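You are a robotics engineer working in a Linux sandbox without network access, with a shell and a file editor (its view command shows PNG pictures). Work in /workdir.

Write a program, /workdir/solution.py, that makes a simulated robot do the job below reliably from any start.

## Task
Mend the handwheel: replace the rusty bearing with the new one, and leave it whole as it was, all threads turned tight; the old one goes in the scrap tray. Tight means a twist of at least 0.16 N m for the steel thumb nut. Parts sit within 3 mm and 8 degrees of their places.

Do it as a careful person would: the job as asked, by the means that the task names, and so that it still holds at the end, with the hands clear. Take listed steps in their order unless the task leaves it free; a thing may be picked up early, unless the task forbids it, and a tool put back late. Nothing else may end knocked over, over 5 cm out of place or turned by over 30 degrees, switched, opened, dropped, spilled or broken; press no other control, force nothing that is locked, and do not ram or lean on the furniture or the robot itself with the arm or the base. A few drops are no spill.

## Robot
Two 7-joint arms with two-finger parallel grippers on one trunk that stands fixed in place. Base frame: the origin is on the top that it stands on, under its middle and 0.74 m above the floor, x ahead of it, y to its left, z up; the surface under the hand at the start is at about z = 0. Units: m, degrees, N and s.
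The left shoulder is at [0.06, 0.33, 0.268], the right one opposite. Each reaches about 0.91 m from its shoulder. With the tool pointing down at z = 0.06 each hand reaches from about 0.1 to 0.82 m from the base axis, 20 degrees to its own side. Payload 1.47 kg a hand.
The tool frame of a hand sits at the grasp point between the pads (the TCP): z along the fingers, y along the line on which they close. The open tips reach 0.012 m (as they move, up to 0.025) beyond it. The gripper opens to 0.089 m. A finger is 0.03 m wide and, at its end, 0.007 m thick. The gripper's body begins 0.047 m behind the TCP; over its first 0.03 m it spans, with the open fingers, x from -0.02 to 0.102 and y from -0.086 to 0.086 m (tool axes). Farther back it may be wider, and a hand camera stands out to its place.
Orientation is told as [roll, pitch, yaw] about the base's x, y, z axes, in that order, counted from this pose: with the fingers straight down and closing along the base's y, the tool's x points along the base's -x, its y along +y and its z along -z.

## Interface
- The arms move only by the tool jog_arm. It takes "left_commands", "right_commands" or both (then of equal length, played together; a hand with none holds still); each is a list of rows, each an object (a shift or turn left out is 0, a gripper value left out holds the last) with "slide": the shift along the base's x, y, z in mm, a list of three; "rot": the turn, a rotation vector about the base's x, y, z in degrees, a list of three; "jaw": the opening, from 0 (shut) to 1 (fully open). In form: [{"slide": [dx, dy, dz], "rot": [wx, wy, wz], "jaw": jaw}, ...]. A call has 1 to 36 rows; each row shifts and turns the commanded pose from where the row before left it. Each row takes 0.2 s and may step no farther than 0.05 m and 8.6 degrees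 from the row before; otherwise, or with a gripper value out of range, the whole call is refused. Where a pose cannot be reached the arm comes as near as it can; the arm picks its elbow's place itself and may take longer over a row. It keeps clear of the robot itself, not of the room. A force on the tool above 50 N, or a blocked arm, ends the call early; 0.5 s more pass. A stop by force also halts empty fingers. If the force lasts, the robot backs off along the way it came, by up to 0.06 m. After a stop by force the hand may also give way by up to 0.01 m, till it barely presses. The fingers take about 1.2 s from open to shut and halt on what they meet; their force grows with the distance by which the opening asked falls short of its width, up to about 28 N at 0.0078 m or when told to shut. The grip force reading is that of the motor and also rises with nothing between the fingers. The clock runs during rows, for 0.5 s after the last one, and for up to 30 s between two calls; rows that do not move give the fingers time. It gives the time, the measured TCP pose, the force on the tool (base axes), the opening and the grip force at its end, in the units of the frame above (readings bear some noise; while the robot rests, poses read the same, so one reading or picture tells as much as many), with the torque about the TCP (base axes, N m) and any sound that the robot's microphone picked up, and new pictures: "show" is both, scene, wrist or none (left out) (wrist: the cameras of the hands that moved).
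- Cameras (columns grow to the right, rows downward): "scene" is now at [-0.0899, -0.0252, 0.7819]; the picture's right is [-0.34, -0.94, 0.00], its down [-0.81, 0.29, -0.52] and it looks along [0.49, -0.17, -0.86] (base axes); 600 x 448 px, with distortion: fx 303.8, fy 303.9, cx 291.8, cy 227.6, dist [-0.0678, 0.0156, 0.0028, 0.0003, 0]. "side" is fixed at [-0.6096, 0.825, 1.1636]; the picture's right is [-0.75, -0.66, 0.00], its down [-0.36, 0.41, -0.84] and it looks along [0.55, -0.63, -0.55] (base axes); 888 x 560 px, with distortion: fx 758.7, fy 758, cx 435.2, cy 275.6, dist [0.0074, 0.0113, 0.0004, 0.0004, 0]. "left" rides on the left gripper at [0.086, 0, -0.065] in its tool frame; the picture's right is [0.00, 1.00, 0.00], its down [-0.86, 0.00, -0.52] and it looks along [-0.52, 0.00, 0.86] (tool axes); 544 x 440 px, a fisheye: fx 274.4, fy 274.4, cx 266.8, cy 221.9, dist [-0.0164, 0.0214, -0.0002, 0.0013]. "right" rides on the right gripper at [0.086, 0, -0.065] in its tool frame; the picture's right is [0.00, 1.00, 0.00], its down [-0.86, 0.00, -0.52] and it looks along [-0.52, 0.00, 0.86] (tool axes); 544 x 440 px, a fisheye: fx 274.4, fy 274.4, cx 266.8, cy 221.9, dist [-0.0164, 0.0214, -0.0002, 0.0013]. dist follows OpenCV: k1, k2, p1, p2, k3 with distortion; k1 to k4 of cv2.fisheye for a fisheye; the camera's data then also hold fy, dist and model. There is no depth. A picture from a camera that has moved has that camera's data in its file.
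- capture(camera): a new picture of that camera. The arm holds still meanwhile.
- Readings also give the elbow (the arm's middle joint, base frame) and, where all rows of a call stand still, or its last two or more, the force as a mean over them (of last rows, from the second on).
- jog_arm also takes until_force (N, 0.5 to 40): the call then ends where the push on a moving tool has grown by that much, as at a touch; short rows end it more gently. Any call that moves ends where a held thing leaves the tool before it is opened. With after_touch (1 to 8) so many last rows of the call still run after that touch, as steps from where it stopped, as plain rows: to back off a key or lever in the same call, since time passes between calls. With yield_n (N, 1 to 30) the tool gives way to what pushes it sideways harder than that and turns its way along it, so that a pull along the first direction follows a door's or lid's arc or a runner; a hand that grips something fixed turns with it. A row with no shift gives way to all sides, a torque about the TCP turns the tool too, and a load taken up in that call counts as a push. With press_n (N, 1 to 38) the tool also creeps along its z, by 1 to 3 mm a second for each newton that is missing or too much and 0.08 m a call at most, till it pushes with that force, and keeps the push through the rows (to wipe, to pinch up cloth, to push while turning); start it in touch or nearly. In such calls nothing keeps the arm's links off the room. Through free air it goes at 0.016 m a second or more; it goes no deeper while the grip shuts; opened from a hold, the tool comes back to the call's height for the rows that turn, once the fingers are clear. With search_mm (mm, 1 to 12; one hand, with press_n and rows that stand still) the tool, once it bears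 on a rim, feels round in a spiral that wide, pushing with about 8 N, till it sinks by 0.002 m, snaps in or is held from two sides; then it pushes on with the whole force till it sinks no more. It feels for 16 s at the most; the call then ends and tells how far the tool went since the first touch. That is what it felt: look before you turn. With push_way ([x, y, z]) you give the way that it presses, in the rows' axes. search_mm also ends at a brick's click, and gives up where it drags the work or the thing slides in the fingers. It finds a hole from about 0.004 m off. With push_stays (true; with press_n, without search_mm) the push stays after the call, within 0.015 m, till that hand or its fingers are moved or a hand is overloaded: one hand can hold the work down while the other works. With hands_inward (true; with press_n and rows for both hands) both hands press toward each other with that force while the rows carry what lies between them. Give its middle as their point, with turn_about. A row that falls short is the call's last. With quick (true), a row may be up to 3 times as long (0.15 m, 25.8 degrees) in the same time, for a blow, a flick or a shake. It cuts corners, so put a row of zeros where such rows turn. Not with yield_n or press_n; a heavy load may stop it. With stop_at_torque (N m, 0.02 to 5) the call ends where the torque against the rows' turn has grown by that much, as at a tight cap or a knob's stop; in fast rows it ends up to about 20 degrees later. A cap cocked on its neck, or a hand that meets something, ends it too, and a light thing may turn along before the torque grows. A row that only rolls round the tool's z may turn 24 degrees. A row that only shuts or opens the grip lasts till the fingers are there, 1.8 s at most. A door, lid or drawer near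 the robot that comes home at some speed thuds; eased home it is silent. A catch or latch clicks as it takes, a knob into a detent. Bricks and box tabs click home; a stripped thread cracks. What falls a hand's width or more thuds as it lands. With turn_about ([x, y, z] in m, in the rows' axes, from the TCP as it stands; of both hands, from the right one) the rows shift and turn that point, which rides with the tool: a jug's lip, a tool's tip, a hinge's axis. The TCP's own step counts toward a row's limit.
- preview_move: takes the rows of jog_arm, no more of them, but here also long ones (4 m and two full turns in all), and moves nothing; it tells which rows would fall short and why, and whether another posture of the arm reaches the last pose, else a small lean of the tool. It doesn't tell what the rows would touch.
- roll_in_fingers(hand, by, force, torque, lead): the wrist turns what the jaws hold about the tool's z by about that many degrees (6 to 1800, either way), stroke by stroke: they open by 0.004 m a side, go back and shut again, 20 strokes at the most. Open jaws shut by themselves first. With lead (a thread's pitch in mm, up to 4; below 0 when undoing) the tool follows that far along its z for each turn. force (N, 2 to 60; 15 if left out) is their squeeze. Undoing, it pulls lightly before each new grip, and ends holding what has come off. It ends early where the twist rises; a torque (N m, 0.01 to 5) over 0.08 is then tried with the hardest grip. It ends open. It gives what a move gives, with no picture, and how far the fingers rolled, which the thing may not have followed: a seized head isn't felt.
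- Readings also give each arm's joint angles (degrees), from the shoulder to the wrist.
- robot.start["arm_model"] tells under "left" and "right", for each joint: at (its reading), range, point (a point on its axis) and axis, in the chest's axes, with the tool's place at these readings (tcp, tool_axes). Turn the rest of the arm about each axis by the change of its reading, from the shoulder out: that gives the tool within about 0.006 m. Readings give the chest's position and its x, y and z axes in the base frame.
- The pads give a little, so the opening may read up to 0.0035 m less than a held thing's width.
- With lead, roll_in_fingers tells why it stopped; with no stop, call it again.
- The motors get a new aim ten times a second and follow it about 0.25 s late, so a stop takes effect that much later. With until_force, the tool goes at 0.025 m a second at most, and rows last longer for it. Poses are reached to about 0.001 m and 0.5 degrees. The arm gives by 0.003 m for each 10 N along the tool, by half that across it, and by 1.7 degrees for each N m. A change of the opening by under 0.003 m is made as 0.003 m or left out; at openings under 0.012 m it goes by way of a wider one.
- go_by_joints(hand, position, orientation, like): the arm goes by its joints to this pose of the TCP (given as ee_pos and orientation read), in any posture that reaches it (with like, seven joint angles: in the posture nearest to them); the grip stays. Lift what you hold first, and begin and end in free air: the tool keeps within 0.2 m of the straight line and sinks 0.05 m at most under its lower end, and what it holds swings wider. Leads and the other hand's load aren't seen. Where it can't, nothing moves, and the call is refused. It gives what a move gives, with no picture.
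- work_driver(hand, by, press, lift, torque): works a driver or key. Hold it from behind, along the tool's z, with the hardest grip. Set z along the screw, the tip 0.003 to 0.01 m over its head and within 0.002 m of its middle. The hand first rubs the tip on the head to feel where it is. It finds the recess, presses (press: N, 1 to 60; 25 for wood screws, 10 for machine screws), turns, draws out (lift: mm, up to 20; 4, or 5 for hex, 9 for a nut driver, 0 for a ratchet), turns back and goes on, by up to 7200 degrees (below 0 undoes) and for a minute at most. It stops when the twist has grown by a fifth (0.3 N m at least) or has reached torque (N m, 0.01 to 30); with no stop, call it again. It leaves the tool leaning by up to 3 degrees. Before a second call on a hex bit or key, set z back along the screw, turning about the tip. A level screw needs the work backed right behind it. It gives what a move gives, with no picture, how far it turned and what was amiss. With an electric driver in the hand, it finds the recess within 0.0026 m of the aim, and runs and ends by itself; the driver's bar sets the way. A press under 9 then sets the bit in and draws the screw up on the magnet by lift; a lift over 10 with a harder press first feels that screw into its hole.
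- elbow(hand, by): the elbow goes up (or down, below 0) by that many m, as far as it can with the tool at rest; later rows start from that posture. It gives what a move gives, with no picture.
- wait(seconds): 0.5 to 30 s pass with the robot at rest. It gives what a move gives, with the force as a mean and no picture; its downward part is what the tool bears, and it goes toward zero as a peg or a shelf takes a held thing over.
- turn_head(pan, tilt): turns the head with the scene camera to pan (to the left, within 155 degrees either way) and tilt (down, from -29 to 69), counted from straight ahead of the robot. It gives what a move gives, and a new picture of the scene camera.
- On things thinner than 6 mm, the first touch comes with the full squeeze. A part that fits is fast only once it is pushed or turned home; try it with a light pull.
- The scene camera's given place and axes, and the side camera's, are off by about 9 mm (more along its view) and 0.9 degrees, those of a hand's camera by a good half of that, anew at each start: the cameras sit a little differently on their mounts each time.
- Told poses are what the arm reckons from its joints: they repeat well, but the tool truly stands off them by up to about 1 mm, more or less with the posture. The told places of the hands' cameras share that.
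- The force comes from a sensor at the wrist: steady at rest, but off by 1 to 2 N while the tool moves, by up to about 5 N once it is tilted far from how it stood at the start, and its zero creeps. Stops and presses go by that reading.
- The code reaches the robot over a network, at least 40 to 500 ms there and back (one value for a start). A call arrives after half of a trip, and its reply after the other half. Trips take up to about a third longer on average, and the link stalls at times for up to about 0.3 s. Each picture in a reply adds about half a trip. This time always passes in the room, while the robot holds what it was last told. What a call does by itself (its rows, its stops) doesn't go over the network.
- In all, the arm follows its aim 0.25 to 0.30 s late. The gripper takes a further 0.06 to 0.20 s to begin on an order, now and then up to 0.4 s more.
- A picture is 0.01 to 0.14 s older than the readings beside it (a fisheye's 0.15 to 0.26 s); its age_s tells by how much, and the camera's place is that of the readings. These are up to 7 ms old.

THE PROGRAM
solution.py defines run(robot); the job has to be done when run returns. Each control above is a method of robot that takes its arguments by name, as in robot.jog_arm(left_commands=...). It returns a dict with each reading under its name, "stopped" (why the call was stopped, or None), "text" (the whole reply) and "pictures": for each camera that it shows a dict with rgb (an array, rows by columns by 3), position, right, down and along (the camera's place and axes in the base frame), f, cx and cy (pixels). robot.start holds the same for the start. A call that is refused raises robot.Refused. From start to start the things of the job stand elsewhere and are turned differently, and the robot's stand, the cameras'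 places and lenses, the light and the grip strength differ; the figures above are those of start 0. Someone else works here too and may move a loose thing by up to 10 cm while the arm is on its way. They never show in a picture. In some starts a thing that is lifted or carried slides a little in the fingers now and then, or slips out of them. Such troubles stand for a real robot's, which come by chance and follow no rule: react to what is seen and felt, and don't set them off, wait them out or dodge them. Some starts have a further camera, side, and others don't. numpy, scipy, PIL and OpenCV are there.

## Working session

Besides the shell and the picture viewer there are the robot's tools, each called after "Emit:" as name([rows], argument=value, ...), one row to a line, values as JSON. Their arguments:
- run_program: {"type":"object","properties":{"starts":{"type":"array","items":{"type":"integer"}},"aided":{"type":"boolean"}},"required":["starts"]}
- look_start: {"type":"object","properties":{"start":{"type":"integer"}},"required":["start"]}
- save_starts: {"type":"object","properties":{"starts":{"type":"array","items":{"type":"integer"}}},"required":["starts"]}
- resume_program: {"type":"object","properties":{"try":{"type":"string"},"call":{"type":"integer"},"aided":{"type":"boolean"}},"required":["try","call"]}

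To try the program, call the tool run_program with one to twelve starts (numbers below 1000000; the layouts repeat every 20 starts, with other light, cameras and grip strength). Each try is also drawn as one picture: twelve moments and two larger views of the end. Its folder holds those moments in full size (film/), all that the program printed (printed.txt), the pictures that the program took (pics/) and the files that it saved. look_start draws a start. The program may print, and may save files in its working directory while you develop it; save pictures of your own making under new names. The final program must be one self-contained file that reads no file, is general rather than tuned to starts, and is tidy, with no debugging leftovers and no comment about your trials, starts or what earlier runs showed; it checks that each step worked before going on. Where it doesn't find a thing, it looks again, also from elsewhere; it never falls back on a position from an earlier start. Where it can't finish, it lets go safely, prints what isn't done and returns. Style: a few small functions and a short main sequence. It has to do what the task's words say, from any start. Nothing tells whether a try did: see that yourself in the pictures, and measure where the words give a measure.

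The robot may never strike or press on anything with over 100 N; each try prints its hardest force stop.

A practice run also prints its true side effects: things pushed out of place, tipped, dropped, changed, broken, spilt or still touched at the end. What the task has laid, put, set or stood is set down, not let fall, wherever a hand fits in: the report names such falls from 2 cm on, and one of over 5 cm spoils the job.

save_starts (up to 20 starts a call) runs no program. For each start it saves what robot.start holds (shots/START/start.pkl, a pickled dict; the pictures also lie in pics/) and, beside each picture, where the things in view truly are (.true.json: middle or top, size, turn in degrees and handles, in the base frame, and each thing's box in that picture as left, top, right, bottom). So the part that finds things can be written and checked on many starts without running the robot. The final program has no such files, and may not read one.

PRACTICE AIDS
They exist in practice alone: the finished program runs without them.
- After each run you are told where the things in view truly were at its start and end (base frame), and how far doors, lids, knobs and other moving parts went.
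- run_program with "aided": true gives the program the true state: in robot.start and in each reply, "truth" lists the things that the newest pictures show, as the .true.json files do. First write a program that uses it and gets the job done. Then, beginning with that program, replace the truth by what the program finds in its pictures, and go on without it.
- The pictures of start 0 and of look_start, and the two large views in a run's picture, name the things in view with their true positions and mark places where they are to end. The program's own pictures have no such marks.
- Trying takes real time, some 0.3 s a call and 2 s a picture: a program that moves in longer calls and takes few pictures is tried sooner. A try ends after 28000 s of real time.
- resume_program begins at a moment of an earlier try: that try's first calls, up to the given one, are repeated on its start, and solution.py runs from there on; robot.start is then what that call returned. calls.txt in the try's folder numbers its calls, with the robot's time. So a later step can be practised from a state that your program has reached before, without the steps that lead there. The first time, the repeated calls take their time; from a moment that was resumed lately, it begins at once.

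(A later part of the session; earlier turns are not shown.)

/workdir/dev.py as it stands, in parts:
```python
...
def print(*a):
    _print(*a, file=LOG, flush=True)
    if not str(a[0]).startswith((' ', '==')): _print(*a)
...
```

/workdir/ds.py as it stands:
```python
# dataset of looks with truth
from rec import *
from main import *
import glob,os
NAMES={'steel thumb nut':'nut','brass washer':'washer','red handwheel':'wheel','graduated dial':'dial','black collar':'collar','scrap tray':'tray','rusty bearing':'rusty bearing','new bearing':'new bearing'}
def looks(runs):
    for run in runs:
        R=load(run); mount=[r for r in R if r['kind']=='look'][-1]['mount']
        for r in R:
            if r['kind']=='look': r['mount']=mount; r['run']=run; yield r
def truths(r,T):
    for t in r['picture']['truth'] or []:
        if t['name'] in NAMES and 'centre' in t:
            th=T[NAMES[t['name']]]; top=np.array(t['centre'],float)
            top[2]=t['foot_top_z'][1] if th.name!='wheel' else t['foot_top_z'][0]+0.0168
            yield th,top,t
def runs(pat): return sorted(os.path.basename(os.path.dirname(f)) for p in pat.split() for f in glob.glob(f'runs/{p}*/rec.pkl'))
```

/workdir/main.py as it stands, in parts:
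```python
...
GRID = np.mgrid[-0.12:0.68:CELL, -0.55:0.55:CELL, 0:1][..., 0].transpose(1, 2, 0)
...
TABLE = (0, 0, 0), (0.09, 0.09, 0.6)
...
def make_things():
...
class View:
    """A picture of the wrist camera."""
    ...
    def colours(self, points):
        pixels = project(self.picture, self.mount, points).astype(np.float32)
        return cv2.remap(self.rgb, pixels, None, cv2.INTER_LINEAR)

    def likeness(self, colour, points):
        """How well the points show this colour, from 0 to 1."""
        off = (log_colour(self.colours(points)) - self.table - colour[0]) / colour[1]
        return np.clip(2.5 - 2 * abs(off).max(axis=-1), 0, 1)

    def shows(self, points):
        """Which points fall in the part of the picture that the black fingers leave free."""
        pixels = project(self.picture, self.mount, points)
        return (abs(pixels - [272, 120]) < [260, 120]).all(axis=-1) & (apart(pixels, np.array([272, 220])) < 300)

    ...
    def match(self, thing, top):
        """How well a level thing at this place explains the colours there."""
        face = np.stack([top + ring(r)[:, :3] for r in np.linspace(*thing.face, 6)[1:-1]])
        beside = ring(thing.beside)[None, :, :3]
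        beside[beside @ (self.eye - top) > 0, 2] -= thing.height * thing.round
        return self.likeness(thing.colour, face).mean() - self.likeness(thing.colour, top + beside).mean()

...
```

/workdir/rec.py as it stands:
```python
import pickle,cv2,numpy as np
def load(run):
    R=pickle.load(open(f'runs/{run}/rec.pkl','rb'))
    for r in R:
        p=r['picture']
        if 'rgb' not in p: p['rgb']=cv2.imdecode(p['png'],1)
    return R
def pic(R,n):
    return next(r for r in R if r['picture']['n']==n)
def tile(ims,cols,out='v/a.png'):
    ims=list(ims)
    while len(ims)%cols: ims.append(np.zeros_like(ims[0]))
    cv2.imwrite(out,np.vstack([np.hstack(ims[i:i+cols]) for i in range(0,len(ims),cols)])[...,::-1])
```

Emit:
run_program(starts=[33,37,38,40], aided=true)

```text
start 33: the program ran to its end; ended at 838 s after 448 calls; force stops 0; side effects: fg bridge was pushed out of place; fg bridge was dropped, not set down; picture: runs/019_start33/film.png
truly, at the start (base frame, m): new bearing middle [0.386, -0.128, 0.007], turned -171.0 degrees; graduated dial middle [0.282, -0.03, 0.086], turned -90.0 degrees; red handwheel middle [0.282, -0.03, 0.13], turned -90.0 degrees; brass washer middle [0.282, -0.03, 0.125], turned -90.0 degrees; steel thumb nut middle [0.282, -0.03, 0.136], turned -90.0 degrees; rusty bearing middle [0.282, -0.03, 0.057], turned -90.0 degrees; scrap tray top [0.231, -0.184, 0.004], turned 85.0 degrees; handwheel leaflet middle [0.589, 0.053, 0.133], turned -85.0 degrees; scrap tray middle [0.231, -0.184, 0.012], turned -95.0 degrees
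truly, at the end (base frame, m): new bearing middle [0.43, -0.051, 0.021], turned 147.0 degrees; black collar middle [0.381, 0.069, 0.006], turned -109.0 degrees; graduated dial middle [0.161, -0.031, 0.01], turned -76.0 degrees; red handwheel middle [0.22, 0.13, 0.034], turned 143.0 degrees; brass washer middle [0.36, -0.21, 0.003], turned 177.0 degrees; steel thumb nut middle [0.36, 0.149, 0.009], turned -166.0 degrees; rusty bearing middle [0.282, -0.03, 0.057], turned -90.0 degrees; scrap tray top [0.231, -0.184, 0.004], turned 85.0 degrees; short spacer middle [0.332, 0.345, 0.012], turned -90.0 degrees; brass gear middle [0.242, 0.36, 0.012], turned -90.0 degrees; handwheel leaflet middle [0.589, 0.053, 0.133], turned -85.0 degrees; steel gear middle [0.327, 0.435, 0.012], turned -90.0 degrees; bridge plate middle [0.386, 0.44, 0.005], turned 108.0 degrees; black gear middle [0.237, 0.445, 0.021], turned -90.0 degrees; cream gear middle [0.437, 0.45, 0.009], turned -90.0 degrees
PUT collar plate TRUE [0.384, -0.028, 0.006] yaw -177.0 tilt 180 z [0.0, 0.012]
FETCHED TRUE [0.381, 0.069, 0.006] yaw -109.0 tilt 180 z [0.0, 0.012]
PUT new bearing edge TRUE [0.43, -0.051, 0.021] yaw 147.0 tilt 90 z [-0.008, 0.051]
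Trying again: the fingers missed the new bearing.
Trying again: the fingers missed the new bearing.
FAILED the new bearing is not where it seems to be TRUE [0.43, -0.051, 0.021] yaw 147.0 tilt 90 z [-0.008, 0.051]

start 37: the program ran to its end; ended at 710 s after 442 calls; force stops 0; side effects: none; picture: runs/019_start37/film.png
truly, at the start (base frame, m): new bearing middle [0.338, -0.041, 0.007], turned 91.0 degrees; graduated dial middle [0.282, 0.07, 0.086], turned -90.0 degrees; red handwheel middle [0.282, 0.07, 0.13], turned -90.0 degrees; brass washer middle [0.282, 0.07, 0.125], turned -90.0 degrees; steel thumb nut middle [0.282, 0.07, 0.136], turned -90.0 degrees; rusty bearing middle [0.282, 0.07, 0.057], turned -90.0 degrees; scrap tray top [0.452, -0.12, 0.004], turned 90.0 degrees; handwheel leaflet middle [0.586, 0.186, 0.133], turned -104.0 degrees; scrap tray middle [0.452, -0.12, 0.012], turned -90.0 degrees
truly, at the end (base frame, m): new bearing middle [0.517, -0.116, 0.021], turned -82.0 degrees; black collar middle [0.321, -0.15, 0.006], turned -72.0 degrees; graduated dial middle [0.162, -0.03, 0.01], turned -41.0 degrees; red handwheel middle [0.399, 0.351, 0.034], turned 93.0 degrees; brass washer middle [0.379, 0.231, 0.003], turned -12.0 degrees; steel thumb nut middle [0.236, -0.087, 0.009], turned 93.0 degrees; rusty bearing middle [0.282, 0.07, 0.057], turned -90.0 degrees; scrap tray top [0.452, -0.12, 0.004], turned 90.0 degrees; scrap tray middle [0.452, -0.12, 0.012], turned -90.0 degrees; handwheel leaflet middle [0.586, 0.186, 0.133], turned -104.0 degrees
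setup failed edge collar the collar is not where it seems to be
PUT nut plate TRUE [0.18, 0.096, 0.009] yaw -53.0 tilt 180 z [0.0, 0.017]
FETCHED TRUE [0.236, -0.087, 0.009] yaw 93.0 tilt 180 z [0.0, 0.017]
PUT new bearing tray TRUE [0.517, -0.116, 0.021] yaw -82.0 tilt 90 z [-0.005, 0.047]
FAILED the new bearing is not where it seems to be TRUE [0.517, -0.116, 0.021] yaw -82.0 tilt 90 z [-0.005, 0.047]

start 38: the program ran to its end; ended at 432 s after 274 calls; force stops 0; side effects: none; picture: runs/019_start38/film.png
truly, at the start (base frame, m): new bearing middle [0.324, -0.06, 0.007], turned 106.0 degrees; graduated dial middle [0.232, -0.13, 0.086], turned -90.0 degrees; red handwheel middle [0.232, -0.13, 0.13], turned -90.0 degrees; brass washer middle [0.232, -0.13, 0.125], turned -90.0 degrees; steel thumb nut middle [0.232, -0.13, 0.136], turned -90.0 degrees; rusty bearing middle [0.232, -0.13, 0.057], turned -90.0 degrees; scrap tray top [0.31, -0.261, 0.004], turned -78.0 degrees; handwheel leaflet middle [0.533, -0.059, 0.133], turned -88.0 degrees; scrap tray middle [0.31, -0.261, 0.012], turned 102.0 degrees; short spacer middle [0.282, 0.245, 0.012], turned -90.0 degrees
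truly, at the end (base frame, m): 
PUT collar plate TRUE [0.334, -0.122, 0.006] yaw -164.0 tilt 180 z [0.0, 0.012]
FETCHED 
PUT new bearing edge 
Trying again: the hand finds no room round the new bearing.
FAILED the hand finds no room for the new bearing

start 40: the program ran to its end; ended at 580 s after 428 calls; force stops 0; side effects: none; picture: runs/019_start40/film.png
truly, at the start (base frame, m): new bearing middle [0.209, -0.346, 0.007], turned 44.0 degrees; graduated dial middle [0.282, -0.13, 0.086], turned -90.0 degrees; red handwheel middle [0.282, -0.13, 0.13], turned -90.0 degrees; brass washer middle [0.282, -0.13, 0.125], turned -90.0 degrees; steel thumb nut middle [0.282, -0.13, 0.136], turned -90.0 degrees; rusty bearing middle [0.282, -0.13, 0.057], turned -90.0 degrees; scrap tray top [0.452, -0.32, 0.004], turned 90.0 degrees; handwheel leaflet middle [0.617, -0.058, 0.133], turned -91.0 degrees; scrap tray middle [0.452, -0.32, 0.012], turned -90.0 degrees; short spacer middle [0.332, 0.245, 0.012], turned -90.0 degrees; brass gear middle [0.242, 0.26, 0.012], turned -90.0 degrees
truly, at the end (base frame, m): new bearing middle [0.455, -0.255, 0.021], turned -172.0 degrees; black collar middle [0.379, -0.211, 0.006], turned -70.0 degrees; graduated dial middle [0.16, -0.031, 0.01], turned -25.0 degrees; red handwheel middle [0.419, -0.051, 0.034], turned 44.0 degrees; brass washer middle [0.259, 0.069, 0.003], turned -108.0 degrees; steel thumb nut middle [0.362, 0.107, 0.009], turned -141.0 degrees; rusty bearing middle [0.282, -0.13, 0.057], turned -90.0 degrees; scrap tray top [0.452, -0.32, 0.004], turned 90.0 degrees; scrap tray middle [0.452, -0.32, 0.012], turned -90.0 degrees; handwheel leaflet middle [0.617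, -0.058, 0.133], turned -91.0 degrees
setup failed edge collar the hand finds no room for the collar
setup failed plate nut the hand finds no room for the nut
PUT new bearing tray TRUE [0.455, -0.255, 0.021] yaw -172.0 tilt 59 z [-0.005, 0.046]
FAILED the new bearing is not where it seems to be TRUE [0.455, -0.255, 0.021] yaw -172.0 tilt 59 z [-0.005, 0.046]
```

```bash
cd /workdir && for s in 33 37 38 40; do echo "--- $s"; awk '/== park collar/{p=1} p' runs/019_start$s/log.txt | grep -v '^  #' | grep -v "GRIP\|PLAN\|^== \(lift\|park\)" | sed 's/ yaw [-0-9.]*//; s/ z \[.*//; s/new bearing/NB/; s/  */ /g' | awk '!/LOCATE/ || ($0 ~ /m0\.[5-9]|m1\./)' | cut -c1-130 | head -${N:-44}; done
```

```text
--- 33
== reach collar 
 LOCATE collar #170 [0.3804 0.0695 0.012 ] -> [0.3797 0.0698 0.012 ] 4.9 m1.00 TRUE [0.38, 0.07, 0.006] tilt 0
 LOCATE collar #172 [0.3797 0.0698 0.012 ] -> [0.3791 0.0706 0.012 ] 4.9 m0.99 TRUE [0.38, 0.07, 0.006] tilt 0
PUT collar plate TRUE [0.384, -0.028, 0.006] tilt 180
== recover collar
== search collar
 LOCATE collar #196 [ 0.385 -0.0275 0.012 ] -> [ 0.3842 -0.0275 0.012 ] 65.6 m1.00 TRUE [0.384, -0.028, 0.006] tilt 180
== reach collar 
 LOCATE collar #202 [ 0.3842 -0.0275 0.012 ] -> [ 0.3843 -0.0285 0.012 ] 65.6 m1.00 TRUE [0.384, -0.028, 0.006] tilt 180
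 LOCATE collar #204 [ 0.3843 -0.0285 0.012 ] -> [ 0.3845 -0.028 0.012 ] 65.6 m1.00 TRUE [0.384, -0.028, 0.006] tilt 180
FETCHED TRUE [0.381, 0.069, 0.006] tilt 180
== reach NB 
 LOCATE NB #223 [ 0.3867 -0.1268 0.014 ] -> [ 0.384 -0.1269 0.014 ] 0.0 m1.00 TRUE [0.386, -0.128, 0.007] tilt 0
 LOCATE NB #225 [ 0.384 -0.1269 0.014 ] -> [ 0.386 -0.1259 0.014 ] 0.0 m0.97 TRUE [0.386, -0.128, 0.007] tilt 0
PUT NB edge TRUE [0.43, -0.051, 0.021] tilt 90
== recover NB
== search NB
 LOCATE NB #244 [0.3275 0.35 0.014 ] -> [0.3318 0.3535 0.014 ] -9.0 m0.53 TRUE [0.43, -0.051, 0.021] tilt 90
 LOCATE NB #247 [0.3275 0.35 0.014 ] -> [0.3343 0.3556 0.014 ] -9.0 m0.55 TRUE [0.43, -0.051, 0.021] tilt 90
 LOCATE NB #256 [ 0.44 -0.0425 0.014 ] -> [ 0.4397 -0.0431 0.014 ] -9.0 m0.56 TRUE [0.43, -0.051, 0.021] tilt 90
 LOCATE NB #267 [0.3875 0.5475 0.014 ] -> [0.389 0.557 0.014] -9.0 m0.69 TRUE [0.43, -0.051, 0.021] tilt 90
== reach NB 
 LOCATE NB #274 [0.389 0.557 0.014] -> [0.3926 0.5681 0.014 ] -9.0 m0.60 TRUE [0.43, -0.051, 0.021] tilt 90
 LOCATE NB #276 [0.3926 0.5681 0.014 ] -> [0.3923 0.5679 0.014 ] -9.0 m0.67 TRUE [0.43, -0.051, 0.021] tilt 90
Trying again: the fingers missed the NB.
== recover NB
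== search NB
 LOCATE NB #298 [0.3275 0.35 0.014 ] -> [0.3346 0.356 0.014 ] -9.0 m0.56 TRUE [0.43, -0.051, 0.021] tilt 90
 LOCATE NB #306 [ 0.44 -0.0425 0.014 ] -> [ 0.4392 -0.0436 0.014 ] -9.0 m0.55 TRUE [0.43, -0.051, 0.021] tilt 90
 LOCATE NB #319 [0.3875 0.5475 0.014 ] -> [0.3905 0.5549 0.014 ] -9.0 m0.67 TRUE [0.43, -0.051, 0.021] tilt 90
== reach NB 
 LOCATE NB #326 [0.3905 0.5549 0.014 ] -> [0.3939 0.5653 0.014 ] -9.0 m0.62 TRUE [0.43, -0.051, 0.021] tilt 90
 LOCATE NB #328 [0.3939 0.5653 0.014 ] -> [0.3926 0.5664 0.014 ] -9.0 m0.69 TRUE [0.43, -0.051, 0.021] tilt 90
Trying again: the fingers missed the NB.
== free NB
== drag NB
== recover NB
== search NB
 LOCATE NB #353 [0.4175 0.34 0.014 ] -> [0.4197 0.342 0.014 ] -9.0 m0.66 TRUE [0.43, -0.051, 0.021] tilt 90
== reach NB 
 LOCATE NB #362 [0.4197 0.342 0.014 ] -> [0.4167 0.3403 0.014 ] -9.0 m0.65 TRUE [0.43, -0.051, 0.021] tilt 90
== search NB
 LOCATE NB #369 [0.4175 0.34 0.014 ] -> [0.4199 0.3422 0.014 ] -9.0 m0.65 TRUE [0.43, -0.051, 0.021] tilt 90
 LOCATE NB #377 [0.4199 0.3422 0.014 ] -> [0.4168 0.3405 0.014 ] -9.0 m0.66 TRUE [0.43, -0.051, 0.021] tilt 90
--- 37
== reach collar 
== search collar
 LOCATE collar #173 [ 0.3175 -0.15 0.012 ] -> [ 0.3177 -0.1498 0.012 ] 18.2 m0.99 TRUE [0.321, -0.15, 0.006] tilt 0
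== search collar
 LOCATE collar #182 [ 0.3175 -0.15 0.012 ] -> [ 0.3184 -0.1495 0.012 ] 18.2 m1.00 TRUE [0.321, -0.15, 0.006] tilt 0
== search collar
 LOCATE collar #191 [ 0.3175 -0.15 0.012 ] -> [ 0.3179 -0.1502 0.012 ] 18.2 m1.00 TRUE [0.321, -0.15, 0.006] tilt 0
== search collar
 LOCATE collar #200 [ 0.3175 -0.15 0.012 ] -> [ 0.3178 -0.1497 0.012 ] 18.2 m1.00 TRUE [0.321, -0.15, 0.006] tilt 0
== search collar
 LOCATE collar #209 [ 0.3175 -0.15 0.012 ] -> [ 0.3178 -0.1503 0.012 ] 18.2 m1.00 TRUE [0.321, -0.15, 0.006] tilt 0
== search collar
 LOCATE collar #218 [ 0.3175 -0.15 0.012 ] -> [ 0.3177 -0.1496 0.012 ] 18.2 m1.00 TRUE [0.321, -0.15, 0.006] tilt 0
setup failed edge collar the collar is not where it seems to be
== recover collar
== search collar
 LOCATE collar #222 [ 0.3175 -0.15 0.012 ] -> [ 0.3188 -0.1496 0.012 ] 18.2 m1.00 TRUE [0.321, -0.15, 0.006] tilt 0
== reach nut 
 LOCATE nut #228 [ 0.24 -0.1104 0.0175] -> [ 0.2396 -0.1094 0.0175] 91.2 m1.00 TRUE [0.24, -0.11, 0.009] tilt 0
 LOCATE nut #230 [ 0.2396 -0.1094 0.0175] -> [ 0.2402 -0.1095 0.0175] 91.2 m0.94 TRUE [0.24, -0.11, 0.009] tilt 0
PUT nut plate TRUE [0.18, 0.096, 0.009] tilt 180
== recover nut
== search nut
 LOCATE nut #248 [0.3275 0.45 0.0175] -> [0.3286 0.4502 0.0175] 103.1 m0.98 TRUE [0.18, 0.096, 0.009] tilt 180
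== reach nut 
== search nut
 LOCATE nut #259 [0.185 0.0975 0.0175] -> [0.1824 0.0967 0.0175] 103.1 m0.97 TRUE [0.18, 0.096, 0.009] tilt 180
 LOCATE nut #264 [0.1824 0.0967 0.0175] -> [0.1778 0.0955 0.0175] 103.1 m1.00 TRUE [0.18, 0.096, 0.009] tilt 180
 LOCATE nut #266 [0.1778 0.0955 0.0175] -> [0.176 0.095 0.0175] 103.1 m0.89 TRUE [0.18, 0.096, 0.009] tilt 180
FETCHED TRUE [0.236, -0.087, 0.009] tilt 180
== reach NB 
 LOCATE NB #287 [ 0.3369 -0.0403 0.014 ] -> [ 0.3372 -0.0411 0.014 ] 0.0 m1.00 TRUE [0.338, -0.041, 0.007] tilt 0
 LOCATE NB #289 [ 0.3372 -0.0411 0.014 ] -> [ 0.3377 -0.0405 0.014 ] 0.0 m1.00 TRUE [0.338, -0.041, 0.007] tilt 0
PUT NB tray TRUE [0.517, -0.116, 0.021] tilt 90
== recover NB
== search NB
 LOCATE NB #321 [0.3275 0.4475 0.014 ] -> [0.3349 0.4539 0.014 ] -97.5 m0.70 TRUE [0.517, -0.116, 0.021] tilt 90
== reach NB 
== search NB
 LOCATE NB #336 [0.3275 0.4475 0.014 ] -> [0.3228 0.4473 0.014 ] -97.5 m0.51 TRUE [0.517, -0.116, 0.021] tilt 90
 LOCATE NB #342 [0.3275 0.4475 0.014 ] -> [0.3347 0.454 0.014 ] -97.5 m0.71 TRUE [0.517, -0.116, 0.021] tilt 90
== search NB
 LOCATE NB #362 [0.3275 0.4475 0.014 ] -> [0.3244 0.456 0.014 ] -97.5 m0.71 TRUE [0.517, -0.116, 0.021] tilt 90
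== search NB
--- 38
== reach collar 
 LOCATE collar #168 [ 0.3592 -0.151 0.012 ] -> [ 0.3592 -0.1505 0.012 ] -19.1 m1.00 TRUE [0.36, -0.151, 0.006] tilt 0
 LOCATE collar #170 [ 0.3592 -0.1505 0.012 ] -> [ 0.359 -0.1505 0.012 ] -19.1 m1.00 TRUE [0.36, -0.151, 0.006] tilt 0
PUT collar plate TRUE [0.334, -0.122, 0.006] tilt 180
== recover collar
== search collar
 LOCATE collar #194 [ 0.3325 -0.12 0.012 ] -> [ 0.3326 -0.1194 0.012 ] 64.3 m0.99 TRUE [0.334, -0.122, 0.006] tilt 180
== reach collar 
 LOCATE collar #200 [ 0.3326 -0.1194 0.012 ] -> [ 0.3344 -0.1212 0.012 ] 64.3 m1.00 TRUE [0.334, -0.122, 0.006] tilt 180
 LOCATE collar #202 [ 0.3344 -0.1212 0.012 ] -> [ 0.334 -0.121 0.012] 64.3 m1.00 TRUE [0.334, -0.122, 0.006] tilt 180
FETCHED 
== reach NB 
 LOCATE NB #221 [ 0.3247 -0.0589 0.014 ] -> [ 0.3235 -0.059 0.014 ] 0.0 m1.00 
 LOCATE NB #223 [ 0.3235 -0.059 0.014 ] -> [ 0.3231 -0.0607 0.014 ] 0.0 m0.88 
PUT NB edge 
== recover NB
== search NB
 LOCATE NB #242 [-0.03 0.3375 0.014 ] -> [-0.0283 0.3409 0.014 ] -198.3 m0.53 
 LOCATE NB #262 [0.24 0.4475 0.014 ] -> [0.2359 0.4484 0.014 ] -198.3 m0.54 
 LOCATE NB #266 [-0.12 0.0875 0.014 ] -> [-0.1269 0.088 0.014 ] -198.3 m0.62 
 LOCATE NB #270 [0.19 0.445 0.014] -> [0.1907 0.4505 0.014 ] -198.3 m0.79 
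== reach NB 
== reach NB 
== reach NB 
== reach NB 
Trying again: the hand finds no room round the NB.
== free NB
== drag NB
FAILED the hand finds no room for the NB 
--- 40
== reach collar 
setup failed edge collar the hand finds no room for the collar
== recover collar
== search collar
 LOCATE collar #193 [ 0.3775 -0.21 0.012 ] -> [ 0.3784 -0.2083 0.012 ] 19.6 m0.98 TRUE [0.379, -0.211, 0.006] tilt 0
== reach nut 
 LOCATE nut #199 [0.3608 0.0494 0.0175] -> [0.3601 0.0498 0.0175] 116.0 m1.00 TRUE [0.361, 0.048, 0.009] tilt 0
 LOCATE nut #201 [0.3601 0.0498 0.0175] -> [0.3604 0.05 0.0175] 116.0 m1.00 TRUE [0.361, 0.048, 0.009] tilt 0
setup failed plate nut the hand finds no room for the nut
== reach NB 
 LOCATE NB #231 [ 0.2094 -0.3449 0.014 ] -> [ 0.2093 -0.3442 0.014 ] 0.0 m1.00 TRUE [0.209, -0.346, 0.007] tilt 0
 LOCATE NB #233 [ 0.2093 -0.3442 0.014 ] -> [ 0.2094 -0.3442 0.014 ] 0.0 m0.94 TRUE [0.209, -0.346, 0.007] tilt 0
PUT NB tray TRUE [0.455, -0.255, 0.021] tilt 59
== recover NB
== search NB
 LOCATE NB #252 [0.3325 0.2525 0.014 ] -> [0.3269 0.26 0.014 ] 141.1 m0.70 TRUE [0.455, -0.255, 0.021] tilt 59
== reach NB 
== search NB
 LOCATE NB #273 [-0.0325 0.335 0.014 ] -> [-0.0288 0.3389 0.014 ] 141.1 m0.51 TRUE [0.455, -0.255, 0.021] tilt 59
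 LOCATE NB #276 [0.3325 0.2525 0.014 ] -> [0.3402 0.2537 0.014 ] 141.1 m0.58 TRUE [0.455, -0.255, 0.021] tilt 59
 LOCATE NB #279 [0.3325 0.2525 0.014 ] -> [0.3415 0.2517 0.014 ] 141.1 m0.58 TRUE [0.455, -0.255, 0.021] tilt 59
 LOCATE NB #282 [0.325 0.255 0.014] -> [0.3221 0.2594 0.014 ] 141.1 m0.65 TRUE [0.455, -0.255, 0.021] tilt 59
== search NB
 LOCATE NB #305 [0.3325 0.2525 0.014 ] -> [0.34 0.2528 0.014 ] 141.1 m0.56 TRUE [0.455, -0.255, 0.021] tilt 59
 LOCATE NB #308 [0.3325 0.2525 0.014 ] -> [0.3308 0.2567 0.014 ] 141.1 m0.58 TRUE [0.455, -0.255, 0.021] tilt 59
 LOCATE NB #311 [0.3325 0.2525 0.014 ] -> [0.339 0.2593 0.014 ] 141.1 m0.67 TRUE [0.455, -0.255, 0.021] tilt 59
== search NB
 LOCATE NB #331 [-0.0325 0.335 0.014 ] -> [-0.0296 0.3385 0.014 ] 141.1 m0.54 TRUE [0.455, -0.255, 0.021] tilt 59
 LOCATE NB #334 [0.3325 0.2525 0.014 ] -> [0.3281 0.256 0.014 ] 141.1 m0.56 TRUE [0.455, -0.255, 0.021] tilt 59
 LOCATE NB #337 [0.3325 0.2525 0.014 ] -> [0.3305 0.257 0.014 ] 141.1 m0.58 TRUE [0.455, -0.255, 0.021] tilt 59
 LOCATE NB #340 [0.3325 0.2525 0.014 ] -> [0.3382 0.2603 0.014 ] 141.1 m0.72 TRUE [0.455, -0.255, 0.021] tilt 59
== search NB
 LOCATE NB #351 [ 0.455 -0.245 0.014] -> [ 0.4553 -0.252 0.014 ] 141.1 m0.65 TRUE [0.455, -0.255, 0.021] tilt 59
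 LOCATE NB #361 [-0.0325 0.335 0.014 ] -> [-0.0306 0.3388 0.014 ] 141.1 m0.55 TRUE [0.455, -0.255, 0.021] tilt 59
 LOCATE NB #364 [0.3325 0.2525 0.014 ] -> [0.3284 0.258 0.014 ] 141.1 m0.56 TRUE [0.455, -0.255, 0.021] tilt 59
 LOCATE NB #367 [0.3325 0.2525 0.014 ] -> [0.341 0.2516 0.014 ] 141.1 m0.59 TRUE [0.455, -0.255, 0.021] tilt 59
 LOCATE NB #370 [0.3325 0.2525 0.014 ] -> [0.3271 0.2584 0.014 ] 141.1 m0.66 TRUE [0.455, -0.255, 0.021] tilt 59
== search NB
 LOCATE NB #390 [-0.0325 0.335 0.014 ] -> [-0.0289 0.3386 0.014 ] 141.1 m0.50 TRUE [0.455, -0.255, 0.021] tilt 59
 LOCATE NB #393 [0.3375 0.25 0.014 ] -> [0.3432 0.2536 0.014 ] 141.1 m0.59 TRUE [0.455, -0.255, 0.021] tilt 59
 LOCATE NB #396 [0.3325 0.2525 0.014 ] -> [0.3304 0.2563 0.014 ] 141.1 m0.59 TRUE [0.455, -0.255, 0.021] tilt 59
 LOCATE NB #399 [0.3325 0.2525 0.014 ] -> [0.3382 0.2589 0.014 ] 141.1 m0.73 TRUE [0.455, -0.255, 0.021] tilt 59
== search NB
 LOCATE NB #419 [-0.0325 0.335 0.014 ] -> [-0.0288 0.338 0.014 ] 141.1 m0.53 TRUE [0.455, -0.255, 0.021] tilt 59
```

```bash
cd /workdir && cat > t21.py <<'EOF'
from ds import *
import sys
T={t.name:t for t in make_things()}
ims=[]
for run in sys.argv[1:]:
    L=[r for r in load(run) if r['kind']=='look']; mount=L[-1]['mount']
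    V=[View(r['picture'],mount) for r in L if r['lean']<5][:7]
    shown=np.array([v.shows(GRID) for v in V]); bare=np.array([v.likeness(TABLE,GRID)>0.2 for v in V])
    col=np.array([v.colours(GRID) for v in V])
    ortho=(col*shown[...,None]).sum(0)/(shown.sum(0)[...,None]+1e-3)
    frac=(shown&~bare).sum(0)/(shown.sum(0)+1e-3); frac[shown.sum(0)==0]=1
    hid=~bare.any(0)
    a=np.dstack([frac*255,hid*255,shown.sum(0)*30])
    ims+= [np.clip(ortho*1.5,0,255)[::-1,::-1].astype(np.uint8),a[::-1,::-1].astype(np.uint8)]
tile(ims,4)
EOF
python t21.py 019_start33 019_start37 019_start38 019_start40 018_start35 018_start34
```

```text
(no output)
```

View /workdir/v/a.png

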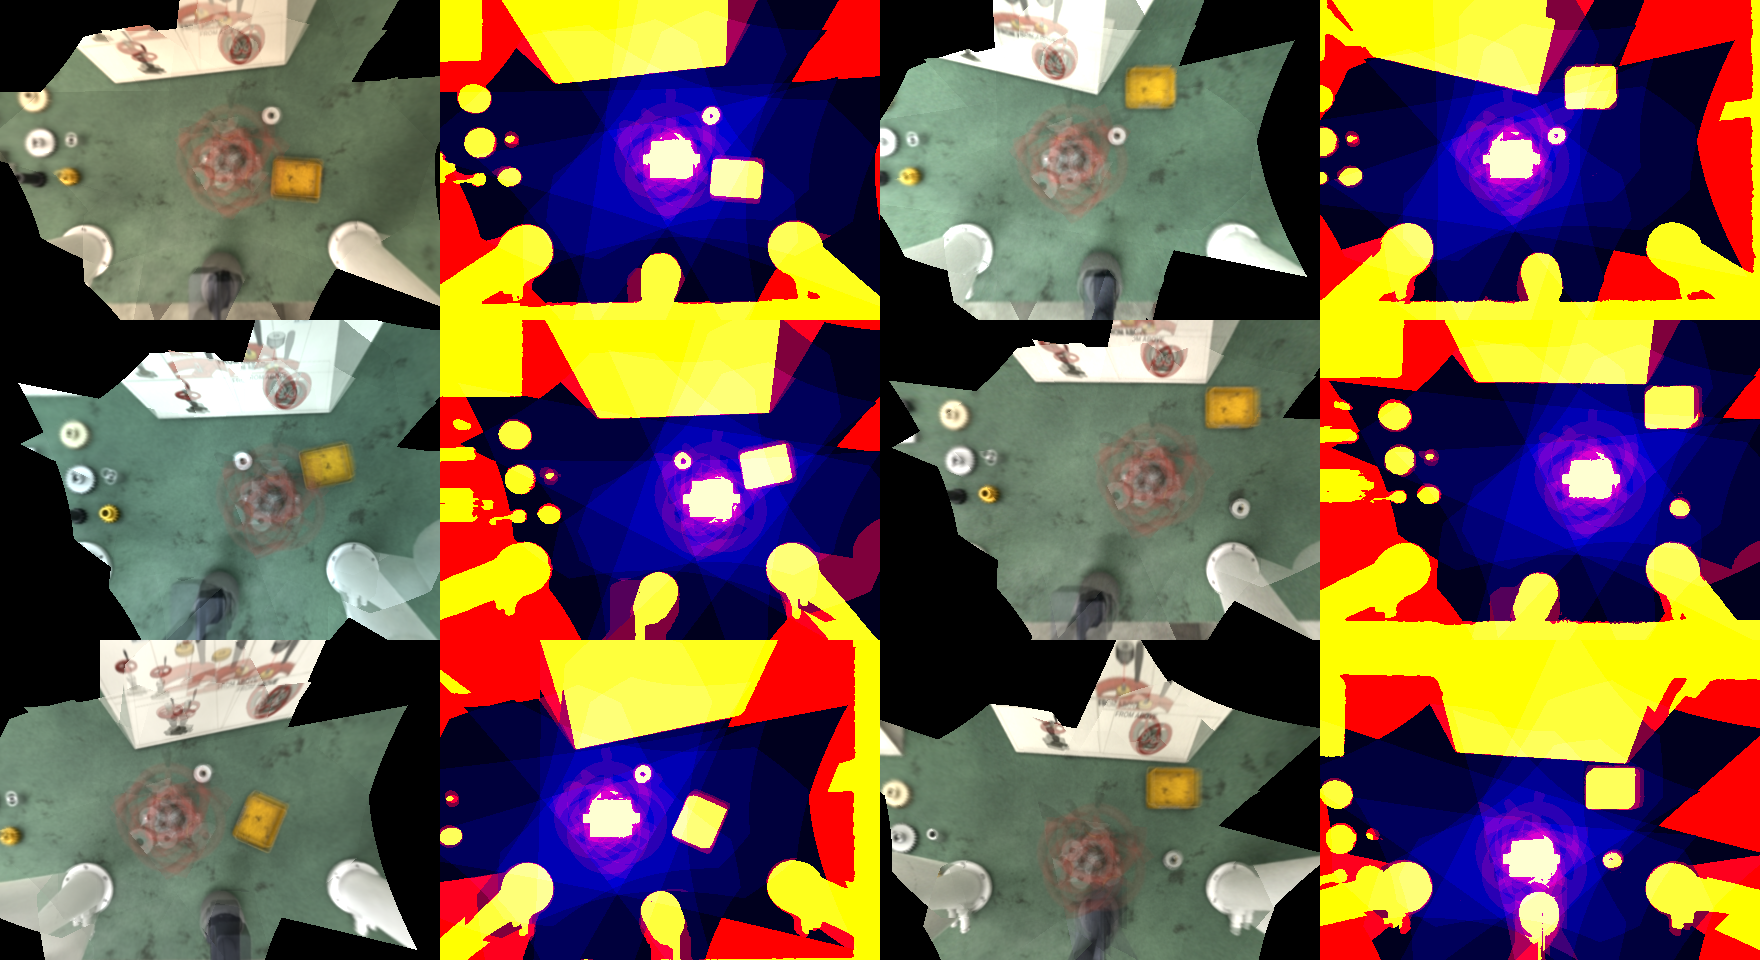

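```bash
cd /workdir && python - <<'EOF'
import re,glob,numpy as np
C={}
for f in glob.glob('runs/01[478]*/log.txt'):
    ctx=''
    for l in open(f):
        if l.startswith('=='): ctx=l.split()[1]
        m=re.match(r' LOCATE (.*?) #(\d+) .*-> \[(.*?)\] \S+ m(\S+) TRUE \[(.*?)\] yaw \S+ tilt (\d+)',l)
        if m and ctx=='reach':
            p=np.array(m[3].split(),float); t=np.array(m[5].split(','),float)
            if np.linalg.norm(p[:2]-t[:2])<0.006: C.setdefault(m[1],[]).append((float(m[4]),f[5:-8],m[2]))
for k,v in C.items(): v.sort(); print(k,len(v),v[:5])
EOF
```

```text
new bearing 50 [(0.89, '017_start32', '213'), (0.92, '018_start12', '205'), (0.93, '018_start40', '202'), (0.94, '017_start25', '189'), (0.96, '017_start23', '213')]
collar 46 [(0.8, '018_start37', '213'), (0.82, '017_start29', '215'), (0.83, '018_start12', '227'), (0.85, '018_start40', '230'), (0.86, '017_start32', '236')]
dial 46 [(0.88, '018_start41', '246'), (0.95, '017_start32', '258'), (0.96, '018_start12', '250'), (0.96, '018_start36', '267'), (0.97, '017_start16', '234')]
wheel 40 [(0.71, '017_start16', '256'), (0.74, '017_start17', '270'), (0.75, '017_start23', '307'), (0.76, '017_start15', '258'), (0.79, '017_start25', '282')]
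washer 48 [(0.73, '018_start40', '298'), (0.99, '018_start12', '317'), (1.0, '017_start15', '279'), (1.0, '017_start15', '281'), (1.0, '017_start16', '276')]
nut 42 [(0.93, '018_start36', '336'), (0.96, '018_start41', '313'), (0.98, '017_start16', '300'), (0.98, '017_start30', '304'), (0.99, '018_start34', '304')]
```

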